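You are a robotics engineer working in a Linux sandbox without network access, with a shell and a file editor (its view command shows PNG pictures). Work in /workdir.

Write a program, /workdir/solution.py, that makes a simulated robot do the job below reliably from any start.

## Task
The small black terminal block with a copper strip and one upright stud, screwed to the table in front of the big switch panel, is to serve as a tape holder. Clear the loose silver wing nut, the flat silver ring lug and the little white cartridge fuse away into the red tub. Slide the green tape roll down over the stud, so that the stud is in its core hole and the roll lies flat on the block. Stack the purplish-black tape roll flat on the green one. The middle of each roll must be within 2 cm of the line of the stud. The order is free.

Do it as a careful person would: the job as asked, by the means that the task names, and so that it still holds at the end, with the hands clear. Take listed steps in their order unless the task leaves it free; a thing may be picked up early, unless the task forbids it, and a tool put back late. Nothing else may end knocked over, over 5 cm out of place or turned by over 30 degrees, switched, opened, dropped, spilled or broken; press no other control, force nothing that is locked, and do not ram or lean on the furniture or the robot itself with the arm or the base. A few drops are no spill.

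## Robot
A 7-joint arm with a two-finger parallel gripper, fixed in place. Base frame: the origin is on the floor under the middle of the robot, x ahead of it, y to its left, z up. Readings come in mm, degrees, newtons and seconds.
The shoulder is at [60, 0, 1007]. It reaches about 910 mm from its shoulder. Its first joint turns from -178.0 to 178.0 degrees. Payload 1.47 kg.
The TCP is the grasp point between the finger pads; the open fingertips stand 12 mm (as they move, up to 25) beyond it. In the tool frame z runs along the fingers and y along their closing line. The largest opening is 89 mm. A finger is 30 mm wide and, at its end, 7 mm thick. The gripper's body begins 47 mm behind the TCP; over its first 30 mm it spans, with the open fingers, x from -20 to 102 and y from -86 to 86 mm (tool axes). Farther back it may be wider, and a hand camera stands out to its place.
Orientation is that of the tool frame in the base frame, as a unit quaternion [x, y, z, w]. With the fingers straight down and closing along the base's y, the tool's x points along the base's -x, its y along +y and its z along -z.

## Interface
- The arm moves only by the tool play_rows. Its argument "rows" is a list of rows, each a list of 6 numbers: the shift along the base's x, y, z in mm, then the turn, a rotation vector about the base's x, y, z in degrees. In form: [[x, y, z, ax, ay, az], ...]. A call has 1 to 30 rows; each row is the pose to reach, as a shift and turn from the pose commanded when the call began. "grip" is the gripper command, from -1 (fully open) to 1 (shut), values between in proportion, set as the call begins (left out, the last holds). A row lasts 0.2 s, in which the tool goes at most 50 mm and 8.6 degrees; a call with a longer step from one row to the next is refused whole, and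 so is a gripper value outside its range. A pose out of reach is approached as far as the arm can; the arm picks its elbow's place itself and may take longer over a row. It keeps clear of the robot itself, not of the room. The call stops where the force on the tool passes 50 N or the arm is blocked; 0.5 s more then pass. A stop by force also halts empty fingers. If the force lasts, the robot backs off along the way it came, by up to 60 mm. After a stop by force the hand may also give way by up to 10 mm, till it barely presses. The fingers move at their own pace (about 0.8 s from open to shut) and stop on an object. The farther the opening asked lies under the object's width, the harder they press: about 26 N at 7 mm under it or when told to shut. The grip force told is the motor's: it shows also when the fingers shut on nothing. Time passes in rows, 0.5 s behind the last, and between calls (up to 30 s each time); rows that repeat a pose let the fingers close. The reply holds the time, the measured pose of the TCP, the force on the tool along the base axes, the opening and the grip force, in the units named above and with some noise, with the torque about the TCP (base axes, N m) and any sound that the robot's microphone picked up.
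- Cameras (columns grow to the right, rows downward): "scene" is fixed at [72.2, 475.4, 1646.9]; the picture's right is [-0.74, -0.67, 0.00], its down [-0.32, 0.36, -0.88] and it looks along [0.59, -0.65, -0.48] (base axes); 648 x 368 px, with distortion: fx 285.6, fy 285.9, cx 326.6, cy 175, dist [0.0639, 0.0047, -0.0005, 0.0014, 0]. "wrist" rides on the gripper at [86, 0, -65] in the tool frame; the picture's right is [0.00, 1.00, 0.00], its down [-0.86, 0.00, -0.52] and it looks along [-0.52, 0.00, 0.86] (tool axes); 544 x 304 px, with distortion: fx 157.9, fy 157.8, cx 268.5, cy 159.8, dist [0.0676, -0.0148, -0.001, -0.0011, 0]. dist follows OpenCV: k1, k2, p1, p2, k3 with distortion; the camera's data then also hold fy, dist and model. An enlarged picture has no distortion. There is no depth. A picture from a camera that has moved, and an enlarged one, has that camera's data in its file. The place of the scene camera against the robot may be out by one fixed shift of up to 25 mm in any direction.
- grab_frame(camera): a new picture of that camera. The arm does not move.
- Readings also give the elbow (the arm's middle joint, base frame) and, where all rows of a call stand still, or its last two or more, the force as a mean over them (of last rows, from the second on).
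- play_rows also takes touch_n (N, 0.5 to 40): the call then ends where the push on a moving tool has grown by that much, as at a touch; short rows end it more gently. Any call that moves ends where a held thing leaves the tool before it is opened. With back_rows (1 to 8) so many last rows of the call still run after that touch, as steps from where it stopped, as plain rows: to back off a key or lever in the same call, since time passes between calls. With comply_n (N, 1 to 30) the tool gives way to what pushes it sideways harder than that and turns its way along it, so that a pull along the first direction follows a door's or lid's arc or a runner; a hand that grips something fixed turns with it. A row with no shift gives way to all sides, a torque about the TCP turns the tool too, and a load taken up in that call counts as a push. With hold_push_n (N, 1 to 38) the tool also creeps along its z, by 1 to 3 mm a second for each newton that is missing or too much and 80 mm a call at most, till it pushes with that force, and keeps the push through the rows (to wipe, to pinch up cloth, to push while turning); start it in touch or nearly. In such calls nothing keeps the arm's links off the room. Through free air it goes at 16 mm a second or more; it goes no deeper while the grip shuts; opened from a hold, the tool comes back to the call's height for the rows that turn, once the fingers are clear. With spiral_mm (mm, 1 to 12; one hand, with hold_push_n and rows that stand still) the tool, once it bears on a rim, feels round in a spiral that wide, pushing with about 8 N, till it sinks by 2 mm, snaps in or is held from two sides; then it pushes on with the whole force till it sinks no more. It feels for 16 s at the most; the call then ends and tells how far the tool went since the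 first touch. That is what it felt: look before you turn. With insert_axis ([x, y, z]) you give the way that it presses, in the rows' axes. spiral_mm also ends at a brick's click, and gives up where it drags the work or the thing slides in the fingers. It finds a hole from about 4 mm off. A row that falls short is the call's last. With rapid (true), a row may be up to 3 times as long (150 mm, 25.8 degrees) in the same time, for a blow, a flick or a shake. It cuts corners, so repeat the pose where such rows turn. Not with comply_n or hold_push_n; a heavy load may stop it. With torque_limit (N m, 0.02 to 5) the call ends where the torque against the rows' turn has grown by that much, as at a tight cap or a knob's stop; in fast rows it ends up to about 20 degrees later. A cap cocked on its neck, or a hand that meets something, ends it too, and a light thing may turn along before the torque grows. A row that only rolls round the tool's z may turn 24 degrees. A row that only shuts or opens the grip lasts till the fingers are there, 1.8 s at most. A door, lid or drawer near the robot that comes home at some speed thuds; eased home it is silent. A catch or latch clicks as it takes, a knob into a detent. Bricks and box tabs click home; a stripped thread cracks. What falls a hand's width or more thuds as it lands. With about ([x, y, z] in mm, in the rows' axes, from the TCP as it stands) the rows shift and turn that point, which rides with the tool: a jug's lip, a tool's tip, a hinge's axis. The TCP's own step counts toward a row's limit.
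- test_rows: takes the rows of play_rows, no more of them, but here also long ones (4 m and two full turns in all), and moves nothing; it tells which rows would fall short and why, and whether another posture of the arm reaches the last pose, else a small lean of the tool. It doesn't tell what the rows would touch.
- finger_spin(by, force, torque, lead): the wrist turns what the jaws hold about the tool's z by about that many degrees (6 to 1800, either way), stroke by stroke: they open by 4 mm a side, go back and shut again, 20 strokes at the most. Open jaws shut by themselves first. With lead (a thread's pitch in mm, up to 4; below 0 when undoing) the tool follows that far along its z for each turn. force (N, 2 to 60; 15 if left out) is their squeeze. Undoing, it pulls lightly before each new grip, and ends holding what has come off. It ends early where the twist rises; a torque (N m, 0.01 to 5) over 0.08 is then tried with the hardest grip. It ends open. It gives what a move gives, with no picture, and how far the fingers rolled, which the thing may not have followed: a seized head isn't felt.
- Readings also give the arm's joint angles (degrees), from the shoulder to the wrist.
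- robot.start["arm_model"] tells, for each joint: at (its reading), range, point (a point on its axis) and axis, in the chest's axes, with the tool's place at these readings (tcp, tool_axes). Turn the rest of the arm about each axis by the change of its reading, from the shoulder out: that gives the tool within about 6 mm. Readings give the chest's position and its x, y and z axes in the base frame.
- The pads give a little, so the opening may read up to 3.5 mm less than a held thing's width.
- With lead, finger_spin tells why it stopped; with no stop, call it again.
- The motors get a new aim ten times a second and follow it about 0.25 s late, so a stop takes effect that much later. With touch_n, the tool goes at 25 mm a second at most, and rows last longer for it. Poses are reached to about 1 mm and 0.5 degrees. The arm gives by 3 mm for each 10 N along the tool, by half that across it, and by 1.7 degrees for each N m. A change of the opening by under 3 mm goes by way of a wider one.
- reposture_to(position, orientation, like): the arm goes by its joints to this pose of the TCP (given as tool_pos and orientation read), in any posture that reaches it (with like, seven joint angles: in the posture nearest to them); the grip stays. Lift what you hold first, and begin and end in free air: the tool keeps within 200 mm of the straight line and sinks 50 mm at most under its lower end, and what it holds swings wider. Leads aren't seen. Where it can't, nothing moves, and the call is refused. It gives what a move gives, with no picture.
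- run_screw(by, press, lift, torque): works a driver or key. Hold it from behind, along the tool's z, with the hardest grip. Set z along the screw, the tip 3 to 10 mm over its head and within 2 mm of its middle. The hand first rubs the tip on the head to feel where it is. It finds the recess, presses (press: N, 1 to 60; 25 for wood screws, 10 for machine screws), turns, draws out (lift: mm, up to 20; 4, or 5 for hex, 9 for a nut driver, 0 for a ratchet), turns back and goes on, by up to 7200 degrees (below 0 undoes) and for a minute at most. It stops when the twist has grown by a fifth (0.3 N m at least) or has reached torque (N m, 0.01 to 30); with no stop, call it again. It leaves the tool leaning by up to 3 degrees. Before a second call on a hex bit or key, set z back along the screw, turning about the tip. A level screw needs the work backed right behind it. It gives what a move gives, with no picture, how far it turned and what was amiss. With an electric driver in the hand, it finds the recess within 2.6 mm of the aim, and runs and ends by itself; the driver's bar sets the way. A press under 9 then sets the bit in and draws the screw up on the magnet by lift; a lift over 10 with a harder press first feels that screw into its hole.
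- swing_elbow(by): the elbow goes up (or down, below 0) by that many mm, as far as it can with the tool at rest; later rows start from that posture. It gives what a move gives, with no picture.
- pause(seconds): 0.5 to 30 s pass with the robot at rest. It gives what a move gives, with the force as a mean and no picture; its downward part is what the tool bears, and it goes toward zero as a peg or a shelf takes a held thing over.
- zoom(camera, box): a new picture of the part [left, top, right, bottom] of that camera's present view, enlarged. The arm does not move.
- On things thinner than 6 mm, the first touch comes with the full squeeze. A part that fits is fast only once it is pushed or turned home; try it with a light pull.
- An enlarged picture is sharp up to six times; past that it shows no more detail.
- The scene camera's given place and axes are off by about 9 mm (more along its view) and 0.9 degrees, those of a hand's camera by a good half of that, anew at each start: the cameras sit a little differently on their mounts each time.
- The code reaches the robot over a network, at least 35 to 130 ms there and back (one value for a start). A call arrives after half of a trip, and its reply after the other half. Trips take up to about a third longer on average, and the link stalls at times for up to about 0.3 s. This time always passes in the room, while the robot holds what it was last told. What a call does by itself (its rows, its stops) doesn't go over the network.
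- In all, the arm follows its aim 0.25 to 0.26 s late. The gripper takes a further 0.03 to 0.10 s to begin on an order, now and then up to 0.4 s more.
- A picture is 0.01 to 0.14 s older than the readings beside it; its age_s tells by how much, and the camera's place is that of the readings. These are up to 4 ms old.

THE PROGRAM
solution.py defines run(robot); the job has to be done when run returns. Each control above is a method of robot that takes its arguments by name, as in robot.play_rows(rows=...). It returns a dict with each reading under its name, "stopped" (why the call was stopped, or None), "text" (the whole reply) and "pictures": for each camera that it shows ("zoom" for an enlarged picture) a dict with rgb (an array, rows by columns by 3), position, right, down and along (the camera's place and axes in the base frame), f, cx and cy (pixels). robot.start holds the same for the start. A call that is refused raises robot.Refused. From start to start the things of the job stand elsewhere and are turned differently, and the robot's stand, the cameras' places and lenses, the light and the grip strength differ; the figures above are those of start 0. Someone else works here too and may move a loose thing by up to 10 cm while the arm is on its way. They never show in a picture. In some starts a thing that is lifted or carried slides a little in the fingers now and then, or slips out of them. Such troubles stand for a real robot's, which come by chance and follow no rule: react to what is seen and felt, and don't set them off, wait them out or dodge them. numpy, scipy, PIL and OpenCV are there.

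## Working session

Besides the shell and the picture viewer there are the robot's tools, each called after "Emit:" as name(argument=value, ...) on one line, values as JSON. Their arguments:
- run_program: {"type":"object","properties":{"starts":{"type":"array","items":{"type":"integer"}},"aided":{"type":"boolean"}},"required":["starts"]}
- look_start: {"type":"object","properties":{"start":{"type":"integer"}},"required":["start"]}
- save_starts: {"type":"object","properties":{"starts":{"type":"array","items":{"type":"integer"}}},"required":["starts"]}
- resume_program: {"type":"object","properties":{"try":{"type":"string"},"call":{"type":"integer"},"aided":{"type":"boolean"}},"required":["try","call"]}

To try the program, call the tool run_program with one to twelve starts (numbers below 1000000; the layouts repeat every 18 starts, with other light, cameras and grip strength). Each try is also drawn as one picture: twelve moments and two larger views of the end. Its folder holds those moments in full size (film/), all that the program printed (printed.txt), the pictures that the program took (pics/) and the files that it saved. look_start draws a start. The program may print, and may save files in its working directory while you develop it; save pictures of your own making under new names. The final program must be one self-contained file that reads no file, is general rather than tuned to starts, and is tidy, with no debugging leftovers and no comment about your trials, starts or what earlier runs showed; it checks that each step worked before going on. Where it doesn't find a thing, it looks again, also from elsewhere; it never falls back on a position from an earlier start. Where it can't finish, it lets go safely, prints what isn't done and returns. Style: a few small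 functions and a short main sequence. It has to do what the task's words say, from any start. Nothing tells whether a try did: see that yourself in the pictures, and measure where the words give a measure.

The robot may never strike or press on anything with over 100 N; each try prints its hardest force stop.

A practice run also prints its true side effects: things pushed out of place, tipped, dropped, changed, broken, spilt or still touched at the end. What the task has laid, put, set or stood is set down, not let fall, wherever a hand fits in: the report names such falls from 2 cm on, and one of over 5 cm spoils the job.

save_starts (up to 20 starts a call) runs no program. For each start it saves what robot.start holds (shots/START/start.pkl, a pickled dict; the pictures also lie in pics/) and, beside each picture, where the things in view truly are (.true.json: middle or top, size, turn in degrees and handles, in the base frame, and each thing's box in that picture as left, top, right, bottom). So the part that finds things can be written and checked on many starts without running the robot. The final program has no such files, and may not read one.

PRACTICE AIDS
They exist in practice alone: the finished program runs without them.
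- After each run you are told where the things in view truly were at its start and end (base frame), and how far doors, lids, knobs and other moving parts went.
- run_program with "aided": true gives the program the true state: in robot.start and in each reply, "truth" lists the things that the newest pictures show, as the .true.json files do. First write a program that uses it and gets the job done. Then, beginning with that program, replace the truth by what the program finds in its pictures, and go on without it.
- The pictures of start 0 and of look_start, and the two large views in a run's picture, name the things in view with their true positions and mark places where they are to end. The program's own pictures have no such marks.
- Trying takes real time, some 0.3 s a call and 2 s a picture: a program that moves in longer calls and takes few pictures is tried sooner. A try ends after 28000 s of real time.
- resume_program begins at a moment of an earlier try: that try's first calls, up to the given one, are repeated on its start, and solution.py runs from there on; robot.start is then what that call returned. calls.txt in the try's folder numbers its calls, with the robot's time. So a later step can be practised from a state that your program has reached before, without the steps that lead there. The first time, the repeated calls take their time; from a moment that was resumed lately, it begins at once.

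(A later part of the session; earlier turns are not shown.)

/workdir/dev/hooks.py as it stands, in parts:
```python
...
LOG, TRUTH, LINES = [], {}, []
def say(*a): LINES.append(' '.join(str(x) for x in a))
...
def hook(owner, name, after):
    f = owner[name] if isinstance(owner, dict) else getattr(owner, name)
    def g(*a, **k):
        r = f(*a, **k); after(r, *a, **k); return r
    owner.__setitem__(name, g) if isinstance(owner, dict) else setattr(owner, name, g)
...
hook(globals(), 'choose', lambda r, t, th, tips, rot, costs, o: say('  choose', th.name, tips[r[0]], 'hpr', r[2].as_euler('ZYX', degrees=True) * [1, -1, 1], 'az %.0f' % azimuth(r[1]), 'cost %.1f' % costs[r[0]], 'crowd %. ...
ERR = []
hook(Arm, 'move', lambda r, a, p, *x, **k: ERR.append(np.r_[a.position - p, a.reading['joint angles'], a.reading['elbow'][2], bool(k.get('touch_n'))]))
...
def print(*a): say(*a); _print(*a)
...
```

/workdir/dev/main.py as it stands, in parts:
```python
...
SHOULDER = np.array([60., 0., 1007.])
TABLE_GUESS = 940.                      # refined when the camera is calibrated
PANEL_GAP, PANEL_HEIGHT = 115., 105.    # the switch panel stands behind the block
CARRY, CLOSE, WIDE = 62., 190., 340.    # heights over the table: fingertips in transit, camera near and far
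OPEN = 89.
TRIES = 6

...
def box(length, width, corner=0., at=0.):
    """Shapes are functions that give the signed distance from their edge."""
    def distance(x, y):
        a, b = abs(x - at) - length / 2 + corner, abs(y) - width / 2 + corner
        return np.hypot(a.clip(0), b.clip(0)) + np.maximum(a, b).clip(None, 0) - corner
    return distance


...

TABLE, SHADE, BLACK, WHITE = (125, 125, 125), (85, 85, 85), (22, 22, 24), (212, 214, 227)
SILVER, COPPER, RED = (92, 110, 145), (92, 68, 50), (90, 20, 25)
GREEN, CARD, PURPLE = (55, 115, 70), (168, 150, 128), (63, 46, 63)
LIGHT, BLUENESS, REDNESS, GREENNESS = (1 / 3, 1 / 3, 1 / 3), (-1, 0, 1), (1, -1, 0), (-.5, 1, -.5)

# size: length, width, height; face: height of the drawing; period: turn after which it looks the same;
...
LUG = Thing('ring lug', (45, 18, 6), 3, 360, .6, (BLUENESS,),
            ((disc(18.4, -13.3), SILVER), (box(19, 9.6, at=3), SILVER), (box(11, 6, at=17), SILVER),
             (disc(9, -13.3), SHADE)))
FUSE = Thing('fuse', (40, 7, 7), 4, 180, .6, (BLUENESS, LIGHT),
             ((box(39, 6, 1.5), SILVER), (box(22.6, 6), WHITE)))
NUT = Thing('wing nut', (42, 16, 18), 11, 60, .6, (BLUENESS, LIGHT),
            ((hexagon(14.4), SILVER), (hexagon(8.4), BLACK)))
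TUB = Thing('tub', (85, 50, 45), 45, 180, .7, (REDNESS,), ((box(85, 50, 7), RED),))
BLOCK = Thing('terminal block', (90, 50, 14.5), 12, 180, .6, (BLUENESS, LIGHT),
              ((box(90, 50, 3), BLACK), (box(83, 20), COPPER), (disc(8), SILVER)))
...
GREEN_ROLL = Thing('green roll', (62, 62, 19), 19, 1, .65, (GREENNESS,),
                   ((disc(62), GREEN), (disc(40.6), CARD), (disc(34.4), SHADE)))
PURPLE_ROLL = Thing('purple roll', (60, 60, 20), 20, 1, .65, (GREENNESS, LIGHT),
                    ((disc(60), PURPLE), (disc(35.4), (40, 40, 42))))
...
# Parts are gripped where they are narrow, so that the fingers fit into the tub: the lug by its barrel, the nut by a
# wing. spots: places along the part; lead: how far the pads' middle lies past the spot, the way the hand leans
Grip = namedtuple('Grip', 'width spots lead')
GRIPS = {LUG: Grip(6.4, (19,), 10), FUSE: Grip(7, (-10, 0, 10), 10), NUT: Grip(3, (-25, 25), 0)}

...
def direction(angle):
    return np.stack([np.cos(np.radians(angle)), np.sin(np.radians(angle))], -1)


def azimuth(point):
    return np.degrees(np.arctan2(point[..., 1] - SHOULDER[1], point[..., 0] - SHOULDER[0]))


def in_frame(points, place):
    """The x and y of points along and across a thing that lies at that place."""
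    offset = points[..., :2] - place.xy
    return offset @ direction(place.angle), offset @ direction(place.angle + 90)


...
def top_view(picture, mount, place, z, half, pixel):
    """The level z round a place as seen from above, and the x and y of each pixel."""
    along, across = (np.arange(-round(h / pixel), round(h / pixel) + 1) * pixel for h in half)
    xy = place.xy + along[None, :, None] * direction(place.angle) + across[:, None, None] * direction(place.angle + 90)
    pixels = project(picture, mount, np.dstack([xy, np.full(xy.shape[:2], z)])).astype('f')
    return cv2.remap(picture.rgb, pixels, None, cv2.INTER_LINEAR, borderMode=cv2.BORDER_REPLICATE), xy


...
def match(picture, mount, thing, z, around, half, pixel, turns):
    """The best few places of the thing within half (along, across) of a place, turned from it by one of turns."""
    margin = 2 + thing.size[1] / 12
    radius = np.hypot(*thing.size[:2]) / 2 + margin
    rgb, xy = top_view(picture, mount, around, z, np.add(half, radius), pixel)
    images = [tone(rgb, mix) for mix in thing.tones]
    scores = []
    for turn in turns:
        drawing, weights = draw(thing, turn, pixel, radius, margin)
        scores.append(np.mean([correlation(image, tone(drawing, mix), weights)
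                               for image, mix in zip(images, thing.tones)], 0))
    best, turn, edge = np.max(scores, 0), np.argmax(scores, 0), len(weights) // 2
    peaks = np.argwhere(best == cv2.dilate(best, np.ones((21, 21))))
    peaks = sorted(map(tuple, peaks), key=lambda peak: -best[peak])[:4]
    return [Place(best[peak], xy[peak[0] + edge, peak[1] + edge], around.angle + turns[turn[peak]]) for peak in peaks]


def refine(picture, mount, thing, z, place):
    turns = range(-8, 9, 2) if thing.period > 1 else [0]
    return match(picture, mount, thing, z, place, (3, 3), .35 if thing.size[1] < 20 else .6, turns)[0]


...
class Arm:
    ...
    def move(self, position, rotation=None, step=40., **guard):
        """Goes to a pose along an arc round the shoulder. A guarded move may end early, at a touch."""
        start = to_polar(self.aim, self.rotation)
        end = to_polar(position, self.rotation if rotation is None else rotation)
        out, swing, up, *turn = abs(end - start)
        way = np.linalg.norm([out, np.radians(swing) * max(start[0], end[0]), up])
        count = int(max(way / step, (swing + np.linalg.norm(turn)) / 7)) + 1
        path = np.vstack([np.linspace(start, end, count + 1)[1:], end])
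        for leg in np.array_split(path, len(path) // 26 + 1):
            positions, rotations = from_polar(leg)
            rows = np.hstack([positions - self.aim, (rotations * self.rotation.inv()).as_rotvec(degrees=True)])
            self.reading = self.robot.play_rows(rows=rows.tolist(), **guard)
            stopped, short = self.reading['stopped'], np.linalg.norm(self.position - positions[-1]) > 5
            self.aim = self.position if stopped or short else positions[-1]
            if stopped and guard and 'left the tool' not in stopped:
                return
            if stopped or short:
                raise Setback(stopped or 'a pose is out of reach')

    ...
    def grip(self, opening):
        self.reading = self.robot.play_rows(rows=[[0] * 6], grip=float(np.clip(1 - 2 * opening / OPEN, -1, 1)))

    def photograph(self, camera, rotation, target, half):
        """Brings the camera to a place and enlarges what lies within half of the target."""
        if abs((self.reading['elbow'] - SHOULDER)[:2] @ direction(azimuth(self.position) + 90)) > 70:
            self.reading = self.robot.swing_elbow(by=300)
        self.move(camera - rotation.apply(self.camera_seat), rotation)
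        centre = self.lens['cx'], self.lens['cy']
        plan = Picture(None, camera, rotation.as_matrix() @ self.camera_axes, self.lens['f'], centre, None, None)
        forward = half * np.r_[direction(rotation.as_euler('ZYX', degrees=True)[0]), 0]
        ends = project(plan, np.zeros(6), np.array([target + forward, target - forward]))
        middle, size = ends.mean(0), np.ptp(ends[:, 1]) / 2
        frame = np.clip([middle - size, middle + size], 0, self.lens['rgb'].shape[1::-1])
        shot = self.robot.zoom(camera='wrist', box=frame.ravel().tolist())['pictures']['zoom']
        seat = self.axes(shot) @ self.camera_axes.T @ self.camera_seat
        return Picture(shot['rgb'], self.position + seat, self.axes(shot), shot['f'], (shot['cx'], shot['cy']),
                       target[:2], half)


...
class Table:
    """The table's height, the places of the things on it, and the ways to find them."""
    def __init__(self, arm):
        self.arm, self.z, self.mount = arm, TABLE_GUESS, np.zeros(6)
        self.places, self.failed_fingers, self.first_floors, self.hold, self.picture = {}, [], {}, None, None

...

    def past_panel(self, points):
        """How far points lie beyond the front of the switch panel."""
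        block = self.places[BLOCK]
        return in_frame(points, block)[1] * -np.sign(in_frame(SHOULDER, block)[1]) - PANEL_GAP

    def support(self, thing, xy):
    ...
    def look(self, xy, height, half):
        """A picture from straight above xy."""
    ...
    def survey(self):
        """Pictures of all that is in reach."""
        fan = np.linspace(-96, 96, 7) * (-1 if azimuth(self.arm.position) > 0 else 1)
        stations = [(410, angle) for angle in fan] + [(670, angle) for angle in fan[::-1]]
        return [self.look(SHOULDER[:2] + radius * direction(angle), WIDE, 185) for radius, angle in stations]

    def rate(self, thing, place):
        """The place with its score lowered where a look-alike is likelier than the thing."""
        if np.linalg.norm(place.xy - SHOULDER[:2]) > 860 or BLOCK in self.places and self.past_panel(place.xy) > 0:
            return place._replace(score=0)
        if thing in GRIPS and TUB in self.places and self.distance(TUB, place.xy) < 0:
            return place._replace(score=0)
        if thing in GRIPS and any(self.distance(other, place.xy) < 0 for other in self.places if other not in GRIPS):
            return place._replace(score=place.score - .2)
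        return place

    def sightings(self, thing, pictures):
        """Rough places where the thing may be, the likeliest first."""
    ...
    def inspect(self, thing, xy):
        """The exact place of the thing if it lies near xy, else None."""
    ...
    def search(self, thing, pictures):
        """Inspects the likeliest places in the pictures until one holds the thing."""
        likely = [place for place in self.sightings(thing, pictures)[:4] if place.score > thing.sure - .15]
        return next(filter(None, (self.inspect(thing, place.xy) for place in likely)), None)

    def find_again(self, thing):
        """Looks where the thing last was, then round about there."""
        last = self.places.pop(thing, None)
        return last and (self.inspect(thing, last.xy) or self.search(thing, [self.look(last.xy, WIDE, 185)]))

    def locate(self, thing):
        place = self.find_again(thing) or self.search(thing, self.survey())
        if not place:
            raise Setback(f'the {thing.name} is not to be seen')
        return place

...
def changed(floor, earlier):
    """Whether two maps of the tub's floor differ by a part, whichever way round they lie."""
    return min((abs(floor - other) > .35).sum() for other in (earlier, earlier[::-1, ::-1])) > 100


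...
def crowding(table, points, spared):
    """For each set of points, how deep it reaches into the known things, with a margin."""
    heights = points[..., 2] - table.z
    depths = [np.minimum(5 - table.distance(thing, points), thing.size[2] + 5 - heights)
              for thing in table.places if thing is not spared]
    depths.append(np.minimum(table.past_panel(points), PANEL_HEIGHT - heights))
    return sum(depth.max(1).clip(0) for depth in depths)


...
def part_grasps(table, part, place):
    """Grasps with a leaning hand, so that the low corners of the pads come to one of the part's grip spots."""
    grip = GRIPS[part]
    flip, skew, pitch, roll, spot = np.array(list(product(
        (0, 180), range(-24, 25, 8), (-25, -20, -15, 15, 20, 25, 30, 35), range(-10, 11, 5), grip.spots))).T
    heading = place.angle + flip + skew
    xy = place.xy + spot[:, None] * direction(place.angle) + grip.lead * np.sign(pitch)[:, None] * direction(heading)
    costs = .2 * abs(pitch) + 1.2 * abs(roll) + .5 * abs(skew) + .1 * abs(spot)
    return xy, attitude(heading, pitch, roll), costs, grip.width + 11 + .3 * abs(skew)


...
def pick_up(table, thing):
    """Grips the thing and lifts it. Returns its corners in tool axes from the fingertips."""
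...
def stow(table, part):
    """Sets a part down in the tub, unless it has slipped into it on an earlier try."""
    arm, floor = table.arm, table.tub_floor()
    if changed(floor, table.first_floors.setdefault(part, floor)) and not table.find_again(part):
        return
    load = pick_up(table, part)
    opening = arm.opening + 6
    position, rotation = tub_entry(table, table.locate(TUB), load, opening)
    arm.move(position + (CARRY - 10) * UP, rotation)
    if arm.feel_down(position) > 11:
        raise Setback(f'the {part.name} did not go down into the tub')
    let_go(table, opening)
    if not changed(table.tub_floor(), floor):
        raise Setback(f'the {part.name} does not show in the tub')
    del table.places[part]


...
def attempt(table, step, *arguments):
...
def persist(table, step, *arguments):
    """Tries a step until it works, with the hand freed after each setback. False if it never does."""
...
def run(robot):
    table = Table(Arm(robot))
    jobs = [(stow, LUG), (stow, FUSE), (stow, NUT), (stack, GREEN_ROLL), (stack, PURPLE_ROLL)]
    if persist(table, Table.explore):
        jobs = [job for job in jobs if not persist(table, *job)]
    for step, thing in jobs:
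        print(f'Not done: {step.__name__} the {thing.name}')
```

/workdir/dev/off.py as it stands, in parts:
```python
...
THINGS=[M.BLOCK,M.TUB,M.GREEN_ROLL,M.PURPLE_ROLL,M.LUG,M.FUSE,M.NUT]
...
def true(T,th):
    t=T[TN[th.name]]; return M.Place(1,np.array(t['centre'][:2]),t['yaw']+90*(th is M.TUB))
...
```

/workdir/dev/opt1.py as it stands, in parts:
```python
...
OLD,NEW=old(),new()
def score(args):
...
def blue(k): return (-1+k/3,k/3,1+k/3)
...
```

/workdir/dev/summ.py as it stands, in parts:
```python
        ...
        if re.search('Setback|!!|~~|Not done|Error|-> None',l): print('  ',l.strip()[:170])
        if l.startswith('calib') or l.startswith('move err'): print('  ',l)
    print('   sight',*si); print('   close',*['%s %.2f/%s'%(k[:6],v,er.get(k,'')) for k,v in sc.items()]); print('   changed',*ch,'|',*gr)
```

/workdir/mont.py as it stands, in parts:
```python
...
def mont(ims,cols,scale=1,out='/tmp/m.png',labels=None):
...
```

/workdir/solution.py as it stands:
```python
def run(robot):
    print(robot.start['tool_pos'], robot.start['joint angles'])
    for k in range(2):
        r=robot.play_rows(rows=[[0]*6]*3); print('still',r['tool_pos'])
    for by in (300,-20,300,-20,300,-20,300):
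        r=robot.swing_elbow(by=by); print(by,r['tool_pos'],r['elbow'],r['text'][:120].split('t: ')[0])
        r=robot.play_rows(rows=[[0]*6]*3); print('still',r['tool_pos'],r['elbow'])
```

```bash
cd /workdir/dev; cat > opt2.py <<'E'
from opt1 import *
import opt1
def one(i):
    name,key,th,off=opt1.VAR[i]
    M.tone=lambda rgb,mix:(np.log(rgb+off)@mix).astype('f')
    return score((key,th))
def run(V):
    opt1.VAR=V
    with Pool(2) as pool:
        for v,r in zip(V,pool.imap(one,range(len(V)))): print(v[0],r,flush=True)
def fuse(k,cap,white=M.WHITE,w=6): return M.FUSE._replace(tones=(blue(k),M.LIGHT),drawing=((M.box(39,w,1.5),cap),(M.box(22.6,w),white)))
if __name__=='__main__':
    V=[]
    for off,k in((12.,.15),(35.,.1),(70.,.05),(70.,.15)):
        for cn,cap,wh in(('std',M.SILVER,M.WHITE),('dark',(68,82,110),M.WHITE),('dark2',(68,82,110),(165,168,182))):
            V.append(('off%d k%.2f %s'%(off,k,cn),'f',fuse(k,cap,wh),off))
    run(V)
E
time python3 opt2.py
```

```text
off12 k0.15 std close true [0.64 0.68 0.69 0.7 ] (19) false [0.54 0.54 0.54] | survey true [0.77 0.73 0.75 0.69 0.53 0.81 0.71 0.79] false [0.54 0.54 0.56 0.57 0.55 0.55 0.53 0.54] rank [0, 0, 0, 0, 2, 0, 0, 0]
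off12 k0.15 dark close true [0.59 0.64 0.65 0.65] (19) false [0.56 0.56 0.54] | survey true [0.75 0.7  0.75 0.67 0.5  0.81 0.7  0.76] false [0.55 0.53 0.53 0.57 0.55 0.54 0.55 0.55] rank [0, 0, 0, 0, 4, 0, 0, 0]
off12 k0.15 dark2 close true [0.55 0.6  0.62 0.62] (19) false [0.58 0.56 0.54] | survey true [0.73 0.67 0.75 0.65 0.   0.81 0.69 0.74] false [0.55 0.55 0.54 0.56 0.56 0.54 0.55 0.55] rank [0, 0, 0, 0, 51, 0, 0, 0]
off35 k0.10 std close true [0.64 0.69 0.69 0.69] (19) false [0.56 0.56 0.56] | survey true [0.77 0.75 0.76 0.7  0.54 0.82 0.71 0.79] false [0.57 0.57 0.58 0.58 0.56 0.57 0.56 0.56] rank [0, 0, 0, 0, 1, 0, 0, 0]
off35 k0.10 dark close true [0.6  0.64 0.66 0.67] (19) false [0.58 0.57 0.56] | survey true [0.75 0.72 0.77 0.68 0.51 0.82 0.71 0.77] false [0.57 0.58 0.59 0.58 0.56 0.58 0.57 0.57] rank [0, 0, 0, 0, 14, 0, 0, 0]
off35 k0.10 dark2 close true [0.56 0.6  0.63 0.64] (19) false [0.59 0.58 0.57] | survey true [0.74 0.69 0.77 0.66 0.   0.82 0.7  0.75] false [0.58 0.58 0.59 0.58 0.57 0.58 0.58 0.57] rank [0, 0, 0, 0, 53, 0, 0, 0]
off70 k0.05 std close true [0.63 0.68 0.69 0.69] (19) false [0.59 0.57 0.57] | survey true [0.77 0.75 0.78 0.71 0.   0.82 0.71 0.79] false [0.58 0.6  0.61 0.58 0.57 0.59 0.58 0.59] rank [0, 0, 0, 0, 55, 0, 0, 0]
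off70 k0.05 dark close true [0.59 0.64 0.65 0.67] (19) false [0.61 0.59 0.59] | survey true [0.75 0.72 0.78 0.69 0.   0.82 0.71 0.77] false [0.6  0.62 0.62 0.59 0.6  0.6  0.6  0.6 ] rank [0, 0, 0, 0, 54, 0, 0, 0]
off70 k0.05 dark2 close true [0.56 0.59 0.62 0.64] (19) false [0.61 0.61 0.6 ] | survey true [0.74 0.69 0.78 0.67 0.   0.82 0.7  0.75] false [0.59 0.61 0.62 0.59 0.59 0.6  0.6  0.59] rank [0, 0, 0, 0, 54, 0, 0, 0]
off70 k0.15 std close true [0.66 0.7  0.7  0.72] (19) false [0.54 0.54 0.54] | survey true [0.76 0.75 0.76 0.71 0.55 0.81 0.73 0.79] false [0.53 0.54 0.58 0.58 0.55 0.53 0.55 0.53] rank [0, 0, 0, 0, 1, 0, 0, 0]
off70 k0.15 dark close true [0.64 0.67 0.68 0.69] (19) false [0.55 0.54 0.53] | survey true [0.74 0.74 0.78 0.7  0.54 0.82 0.72 0.78] false [0.52 0.56 0.56 0.59 0.51 0.53 0.52 0.55] rank [0, 0, 0, 0, 0, 0, 0, 0]
off70 k0.15 dark2 close true [0.59 0.63 0.65 0.66] (19) false [0.57 0.54 0.54] | survey true [0.73 0.71 0.77 0.68 0.5  0.82 0.71 0.76] false [0.54 0.56 0.55 0.59 0.53 0.53 0.53 0.55] rank [0, 0, 0, 0, 2, 0, 0, 0]
real	2m51.736s
user	5m37.199s
sys	0m2.961s
```

```bash
cd /workdir/dev; cat > opt3.py <<'E'
from opt1 import *
from opt2 import fuse
import opt1
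def corr(hi,lo=16):
    def correlation(image, pattern, weights):
        def mean(values, kernel): return cv2.matchTemplate(values, kernel, cv2.TM_CCORR)
        pattern = pattern - (pattern * weights).sum()
        contrast = (pattern ** 2 * weights).sum()
        spread = (mean(image ** 2, weights) - mean(image, weights) ** 2).clip(0)
        return mean(image, pattern * weights) / np.sqrt(contrast * (spread + contrast / lo) + spread**2/hi)
    return correlation
def one(i):
    name,key,th,off,hi=opt1.VAR[i]
    M.tone=lambda rgb,mix:(np.log(rgb+off)@mix).astype('f'); M.correlation=corr(hi)
    return score((key,th))
def run(V):
    opt1.VAR=V
    with Pool(2) as pool:
        for v,r in zip(V,pool.imap(one,range(len(V)))): print(v[0],r,flush=True)
if __name__=='__main__':
    V=[]
    for off,k in((12.,.15),(60.,.12)):
      for hi in (1e9,16,6):
        for cn,cap,wh in(('std',M.SILVER,M.WHITE),('light',(112,130,168),(212,216,236))):
            V.append(('off%d k%.2f hi%d %s'%(off,k,min(hi,99),cn),'f',fuse(k,cap,wh),off,hi))
    run(V)
E
time python3 opt3.py
```

```text
off12 k0.15 hi99 std close true [0.64 0.68 0.69 0.7 ] (19) false [0.54 0.54 0.54] | survey true [0.77 0.73 0.75 0.69 0.53 0.81 0.71 0.79] false [0.54 0.54 0.56 0.57 0.55 0.55 0.53 0.54] rank [0, 0, 0, 0, 2, 0, 0, 0]
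off12 k0.15 hi99 light close true [0.68 0.71 0.71 0.74] (19) false [0.54 0.54 0.53] | survey true [0.76 0.76 0.74 0.69 0.57 0.79 0.71 0.79] false [0.55 0.57 0.61 0.57 0.62 0.56 0.58 0.54] rank [0, 0, 0, 0, 1, 0, 0, 0]
off12 k0.15 hi16 std close true [0.6  0.65 0.66 0.67] (19) false [0.54 0.53 0.51] | survey true [0.75 0.7  0.73 0.67 0.51 0.79 0.69 0.76] false [0.52 0.51 0.53 0.55 0.53 0.53 0.51 0.52] rank [0, 0, 0, 0, 1, 0, 0, 0]
off12 k0.15 hi16 light close true [0.64 0.67 0.68 0.7 ] (19) false [0.52 0.51 0.51] | survey true [0.74 0.73 0.72 0.66 0.54 0.78 0.69 0.76] false [0.52 0.53 0.57 0.54 0.58 0.54 0.55 0.5 ] rank [0, 0, 0, 0, 1, 0, 0, 0]
off12 k0.15 hi6 std close true [0.56 0.61 0.62 0.63] (19) false [0.52 0.52 0.5 ] | survey true [0.73 0.66 0.71 0.63 0.48 0.77 0.67 0.73] false [0.5  0.48 0.5  0.51 0.5  0.5  0.48 0.51] rank [0, 0, 0, 0, 2, 0, 0, 0]
off12 k0.15 hi6 light close true [0.59 0.62 0.63 0.66] (19) false [0.49 0.48 0.48] | survey true [0.71 0.68 0.7  0.62 0.5  0.75 0.67 0.73] false [0.5  0.52 0.53 0.5  0.55 0.52 0.5  0.48] rank [0, 0, 0, 0, 1, 0, 0, 0]
off60 k0.12 hi99 std close true [0.65 0.7  0.7  0.71] (19) false [0.55 0.55 0.54] | survey true [0.77 0.75 0.77 0.71 0.55 0.81 0.72 0.79] false [0.55 0.55 0.57 0.58 0.54 0.54 0.53 0.55] rank [0, 0, 0, 0, 0, 0, 0, 0]
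off60 k0.12 hi99 light close true [0.7  0.71 0.72 0.74] (19) false [0.54 0.53 0.52] | survey true [0.75 0.77 0.75 0.71 0.58 0.79 0.72 0.79] false [0.55 0.57 0.61 0.58 0.62 0.54 0.58 0.55] rank [0, 0, 0, 0, 1, 0, 0, 0]
off60 k0.12 hi16 std close true [0.62 0.67 0.68 0.68] (19) false [0.54 0.53 0.52] | survey true [0.75 0.73 0.75 0.68 0.52 0.8  0.7  0.77] false [0.54 0.53 0.55 0.56 0.53 0.53 0.52 0.53] rank [0, 0, 0, 0, 1, 0, 0, 0]
off60 k0.12 hi16 light close true [0.66 0.69 0.69 0.71] (19) false [0.51 0.5  0.5 ] | survey true [0.73 0.74 0.73 0.68 0.55 0.78 0.7  0.77] false [0.52 0.54 0.58 0.55 0.61 0.52 0.57 0.51] rank [0, 0, 0, 0, 1, 0, 0, 0]
off60 k0.12 hi6 std close true [0.59 0.64 0.65 0.65] (19) false [0.53 0.51 0.51] | survey true [0.73 0.69 0.73 0.65 0.5  0.78 0.68 0.74] false [0.53 0.51 0.53 0.52 0.51 0.52 0.5  0.5 ] rank [0, 0, 0, 0, 1, 0, 0, 0]
off60 k0.12 hi6 light close true [0.62 0.65 0.65 0.67] (19) false [0.48 0.47 0.47] | survey true [0.7  0.7  0.71 0.64 0.52 0.76 0.68 0.73] false [0.52 0.53 0.54 0.51 0.59 0.51 0.55 0.5 ] rank [0, 0, 0, 0, 1, 0, 0, 0]
real	3m3.920s
user	5m59.975s
sys	0m2.875s
```

```bash
cd /workdir/dev; cat > fv.py <<'E'
from opt1 import *
from opt2 import fuse
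M.tone=lambda rgb,mix:(np.log(rgb+50.)@mix).astype('f')
th=fuse(.12,(108,126,163),(212,216,234)); M.GRIPS[th]=0
ims=[];lb=[]
for n,t,C,T,P in NEW:
    t.places={o:true(T,o) for o in THINGS[:4]}; p=true(T,M.FUSE)
    S=sorted([(s,i) for i,pic in enumerate(P) for s in t.sightings(th,[pic]) if np.linalg.norm(s.xy-p.xy)>30],key=lambda a:-a[0].score)
    for s,i in S[:6]:
        ims.append(M.top_view(P[i],t.mount,s,t.z+4,(45,25),.5)[0][...,::-1]); b=t.places[M.BLOCK]
        a,c=M.in_frame(s.xy,b); sg=-np.sign(M.in_frame(M.SHOULDER,b)[1])
        lb.append('%.2f %d,%d'%(s.score,c*sg,-a*sg))
mont(ims,6,1,labels=lb)
E
python3 fv.py
```

```text
(no output)
```

View /tmp/m.png

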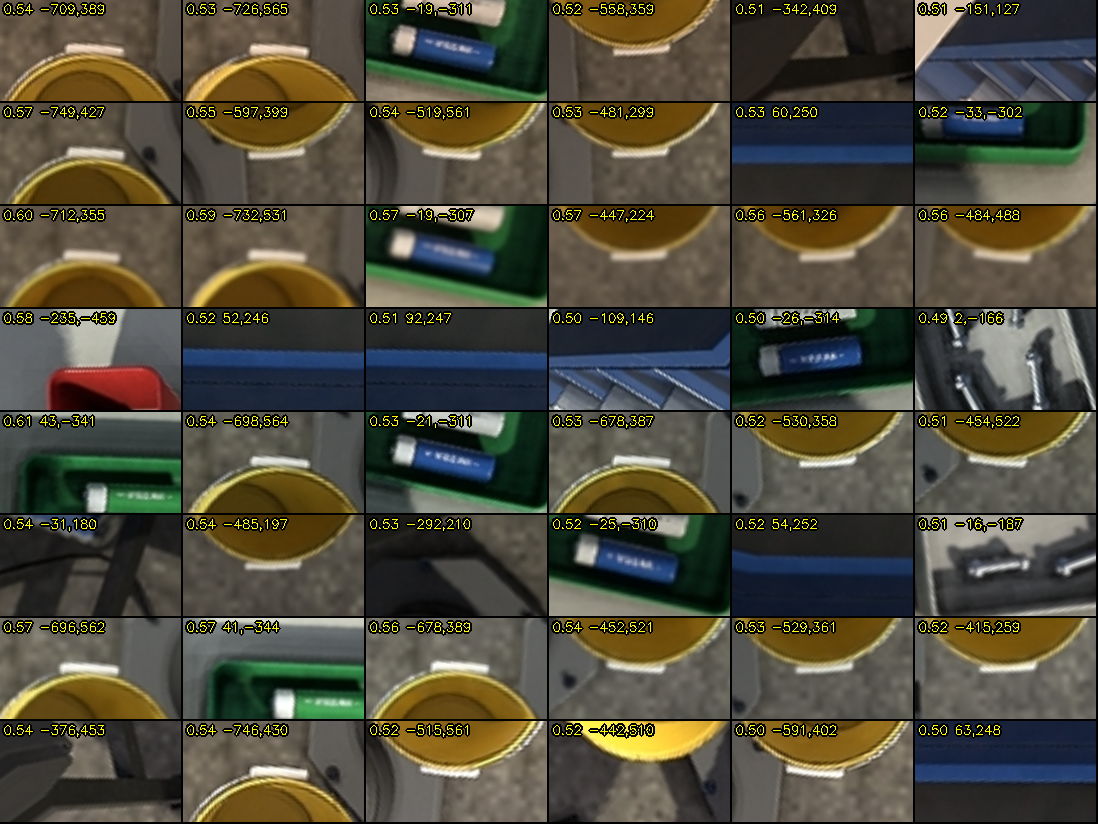

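```bash
cd /workdir/dev; cp main.py main_v1.py; python3 - <<'E'
s=open('main.py').read()
def rep(a,b,n=1):
    global s
    assert s.count(a)==n,(a,s.count(a)); s=s.replace(a,b)
rep("""PANEL_GAP, PANEL_HEIGHT = 115., 105.    # the switch panel stands behind the block
""","""PANEL = (115., 78.), (145., 105.)       # the panel's front and its switches: distance behind the block, height
TABLE_FRONT, TABLE_LEFT = 365., 120.    # how far the table reaches before the block and to its left
""")
rep("""LIGHT, BLUENESS, REDNESS, GREENNESS = (1 / 3, 1 / 3, 1 / 3), (-1, 0, 1), (1, -1, 0), (-.5, 1, -.5)
""","""LIGHT, REDNESS, GREENNESS = (1 / 3, 1 / 3, 1 / 3), (1, -1, 0), (-.5, 1, -.5)
BLUENESS = (-.95, .05, 1.05)            # silver mirrors the sky; a little of the light is mixed in, as shade is bluish too
""")
rep("((box(39, 6, 1.5), SILVER), (box(22.6, 6), WHITE)))","((box(39, 6, 1.5), CHROME), (box(22.6, 6), WHITE)))")
rep("SILVER, COPPER, RED = (92, 110, 145), (92, 68, 50), (90, 20, 25)","SILVER, CHROME, COPPER, RED = (92, 110, 145), (108, 126, 163), (92, 68, 50), (90, 20, 25)")
rep("(212, 214, 227)","(212, 216, 234)")
rep("""# wing. spots: places along the part; lead""","""# wing. spots: places along the part and their costs; lead""")
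rep("GRIPS = {LUG: Grip(6.4, (19,), 10), FUSE: Grip(7, (-10, 0, 10), 10), NUT: Grip(3, (-25, 25), 0)}",
    "GRIPS = {LUG: Grip(6.4, {19: 0, 2: 12}, 10), FUSE: Grip(7, {0: 0, -10: 1, 10: 1}, 10), NUT: Grip(3, {-25: 0, 25: 0}, 0)}")
rep(".5 * abs(skew) + .1 * abs(spot)",".5 * abs(skew) + [grip.spots[at] for at in spot]")
rep("key=lambda peak: -best[peak])[:4]","key=lambda peak: -best[peak])[:8]")
rep("""            stopped, short = self.reading['stopped'], np.linalg.norm(self.position - positions[-1]) > 5
            self.aim = self.position if stopped or short else positions[-1]
""","""            stopped, miss = self.reading['stopped'], np.linalg.norm(self.position - positions[-1])
            self.aim = self.position if stopped or miss > 2.5 else positions[-1]
""")
rep("if stopped or short:","if stopped or miss > 8:")
rep("""            self.reading = self.robot.swing_elbow(by=300)
""","""            self.reading = self.robot.swing_elbow(by=300)
            self.aim = self.position
""")
rep('''    def past_panel(self, points):
        """How far points lie beyond the front of the switch panel."""
        block = self.places[BLOCK]
        return in_frame(points, block)[1] * -np.sign(in_frame(SHOULDER, block)[1]) - PANEL_GAP
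''','''    def from_block(self, points):
        """How far points lie behind the block, and how far to its left, as seen from the robot."""
        block = self.places[BLOCK]
        along, across = in_frame(points, block)
        side = np.sign(in_frame(SHOULDER, block)[1])
        return -side * across, side * along

    def on_table(self, xy):
        behind, left = self.from_block(xy)
        return -TABLE_FRONT < behind < PANEL[0][0] and left < TABLE_LEFT
''')
rep("BLOCK in self.places and self.past_panel(place.xy) > 0:","BLOCK in self.places and not self.on_table(place.xy):")
rep("    depths.append(np.minimum(table.past_panel(points), PANEL_HEIGHT - heights))\n","    depths += [np.minimum(table.from_block(points)[0] - gap, height - heights) for gap, height in PANEL]\n")
rep("""        likely = [place for place in self.sightings(thing, pictures)[:4] if place.score > thing.sure - .15]
        return next(filter(None, (self.inspect(thing, place.xy) for place in likely)), None)
""","""        likely = []
        for place in self.sightings(thing, pictures):
            if place.score > thing.sure - .2 and all(np.linalg.norm(place.xy - xy) > 25 for xy in likely):
                likely.append(place.xy)
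        return next(filter(None, (self.inspect(thing, xy) for xy in likely[:6])), None)
""")
open('main.py','w').write(s)
E
cat > ev5.py <<'E'
from opt1 import *
def one(i):
    base=THINGS[i]; th=base
    ct,cf,st,sf,rank=[],[],[],[],[]
    for r in OLD+NEW:
        n,t,C,T=r[:4]; p=true(T,base); t.places={o:true(T,o) for o in THINGS[:4] if o is not base}
        for o,pics in C.items():
            for pic in pics[:1]:
                for s in t.sightings(th,[pic])[:2]:
                    s=t.rate(th,M.refine(pic,t.mount,th,t.z+th.face,s))
                    if np.linalg.norm(s.xy-p.xy)<6:
                        if o is base: ct.append(s.score)
                    elif np.linalg.norm(s.xy-p.xy)>.7*th.size[0]: cf.append((round(float(s.score),2),o.name[:6]))
        if len(r)>4:
            S=t.sightings(th,r[4]); d=np.array([np.linalg.norm(s.xy-p.xy) for s in S]); sc=np.array([s.score for s in S])
            st.append(max(sc[d<10],default=0)); sf.append(sc[d>max(30,.7*th.size[0])].max()); rank.append(int((sc[d>30]>st[-1]).sum()))
    k=np.argsort(np.array(st)-sf)[:8]
    return '%s close true %s (%d) false %s | survey true %s false %s rank %s'%(th.name,np.sort(ct)[:4],len(ct),sorted(cf)[::-1][:4],np.array(st)[k],np.array(sf)[k],np.array(rank)[k])
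with Pool(2) as pool:
    for r in pool.imap(one,[int(a) for a in sys.argv[1:]] or range(7)): print(r,flush=True)
E
time python3 ev5.py
```

```text
terminal block close true [0.76 0.76 0.76 0.77] (20) false [(0.38, 'wing n'), (0.33, 'tub'), (0.33, 'tub'), (0.33, 'tub')] | survey true [0.74 0.77 0.76 0.81 0.79 0.79 0.8  0.85] false [0.47 0.46 0.44 0.47 0.45 0.44 0.45 0.46] rank [0 0 0 0 0 0 0 0]
tub close true [0.89 0.9  0.91 0.91] (18) false [(0.43, 'green '), (0.34, 'wing n'), (0.34, 'ring l'), (0.33, 'wing n')] | survey true [0.68 0.76 0.74 0.83 0.81 0.85 0.84 0.88] false [0.39 0.38 0.36 0.39 0.36 0.37 0.36 0.37] rank [0 0 0 0 0 0 0 0]
green roll close true [0.95 0.95 0.95 0.95] (20) false [(0.31, 'ring l'), (0.29, 'purple'), (0.28, 'ring l'), (0.26, 'tub')] | survey true [0.9  0.93 0.92 0.92 0.94 0.91 0.91 0.92] false [0.39 0.38 0.36 0.35 0.37 0.29 0.29 0.29] rank [0 0 0 0 0 0 0 0]
purple roll close true [0.76 0.8  0.82 0.85] (20) false [(0.53, 'tub'), (0.52, 'wing n'), (0.52, 'tub'), (0.52, 'tub')] | survey true [0.82 0.83 0.82 0.84 0.83 0.86 0.84 0.89] false [0.59 0.57 0.53 0.54 0.5  0.51 0.49 0.49] rank [0 0 0 0 0 0 0 0]
ring lug close true [0.81 0.83 0.85 0.86] (20) false [(0.54, 'wing n'), (0.53, 'wing n'), (0.52, 'wing n'), (0.52, 'wing n')] | survey true [0.75 0.76 0.76 0.79 0.83 0.81 0.84 0.86] false [0.52 0.51 0.49 0.49 0.52 0.48 0.48 0.49] rank [0 0 0 0 0 0 0 0]
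fuse close true [0.68 0.7  0.71 0.73] (19) false [(0.54, 'tub'), (0.52, 'wing n'), (0.52, 'fuse'), (0.51, 'tub')] | survey true [0.57 0.7  0.72 0.74 0.76 0.76 0.8  0.79] false [0.6  0.58 0.54 0.52 0.53 0.52 0.52 0.49] rank [1 0 0 0 0 0 0 0]
wing nut close true [0.84 0.86 0.86 0.87] (20) false [(0.82, 'ring l'), (0.76, 'ring l'), (0.72, 'ring l'), (0.71, 'ring l')] | survey true [0.62 0.79 0.66 0.67 0.73 0.68 0.77 0.72] false [0.58 0.7  0.55 0.55 0.6  0.55 0.62 0.51] rank [0 0 0 0 0 0 0 0]
real	1m12.663s
user	2m10.176s
sys	0m0.898s
```

```bash
cd /workdir/dev; python3 - <<'E'
s=open('main.py').read()
def rep(a,b,n=1):
    global s
    assert s.count(a)==n,(a,s.count(a)); s=s.replace(a,b)
rep("for other in self.places if other not in GRIPS):","for other in self.places if other is not thing):")
rep("""    def locate(self, thing):
        place = self.find_again(thing) or self.search(thing, self.survey())
""","""    def find(self, thing):
        return self.find_again(thing) or self.search(thing, self.survey())

    def locate(self, thing):
        place = self.find(thing)
""")
rep("""    if changed(floor, table.first_floors.setdefault(part, floor)) and not table.find_again(part):
        return
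    load = pick_up(table, part)
""","""    if changed(floor, table.floors.get(part, floor)) and not table.find(part):
        return
    load = pick_up(table, part)
    table.floors[part] = floor
""")
rep("self.first_floors","self.floors")
rep("earlier[::-1, ::-1])) > 100","earlier[::-1, ::-1])) > 250")
rep('''        """Pictures of all that is in reach."""
        fan = np.linspace(-96, 96, 7) * (-1 if azimuth(self.arm.position) > 0 else 1)
        stations = [(410, angle) for angle in fan] + [(670, angle) for angle in fan[::-1]]
''','''        """Pictures of all that is in reach. Every other time they are taken from places in between."""
        self.surveys += 1
        fan, rings = (np.linspace(-96, 96, 7), (410, 670)) if self.surveys % 2 else (np.linspace(-81, 81, 7), (450, 630))
        fan *= -1 if azimuth(self.arm.position) > 0 else 1
        stations = [(rings[0], angle) for angle in fan] + [(rings[1], angle) for angle in fan[::-1]]
''')
rep("self.arm, self.z, self.mount = arm, TABLE_GUESS, np.zeros(6)","self.arm, self.z, self.mount, self.surveys = arm, TABLE_GUESS, np.zeros(6), 0")
rep("""        jobs = [job for job in jobs if not persist(table, *job)]
""","""        for _ in range(2):
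            jobs = [job for job in jobs if not persist(table, *job)]
        attempt(table, Table.look, table.places.get(TUB, table.places[BLOCK]).xy, WIDE, 185)
""")
rep("TRIES = 6","TRIES = 4")
open('main.py','w').write(s)
s=open('hooks.py').read()
s=s.replace("ERR = []","""def _ex(r, t):
    if not EXTRA: return
    b = t.places[BLOCK]; side = np.sign(in_frame(SHOULDER, b)[1])
    for behind, left in ((0, -180), (0, -320)):
        xy = b.xy + side * left * direction(b.angle) - side * behind * direction(b.angle + 90)
        pic = t.look(xy, CLOSE, 65); LOG[-1].update(tray=1)
        say('  tray', *['%s %.2f' % (th.name, t.rate(th, refine(pic, t.mount, th, t.z + th.face, t.sightings(th, [pic])[0])).score) for th in (LUG, FUSE, NUT, GREEN_ROLL, PURPLE_ROLL)])
EXTRA = True
hook(Table, 'explore', _ex)
ERR = []""")
open('hooks.py','w').write(s)
s=open('summ.py').read()
s=s.replace("l.startswith('calib') or","l.startswith('  tray') or l.startswith('calib') or")
open('summ.py','w').write(s)
E
cat main.py hooks.py > ../solution.py; python3 -c "import ast;ast.parse(open('../solution.py').read())"
```

```text
(no output)
```

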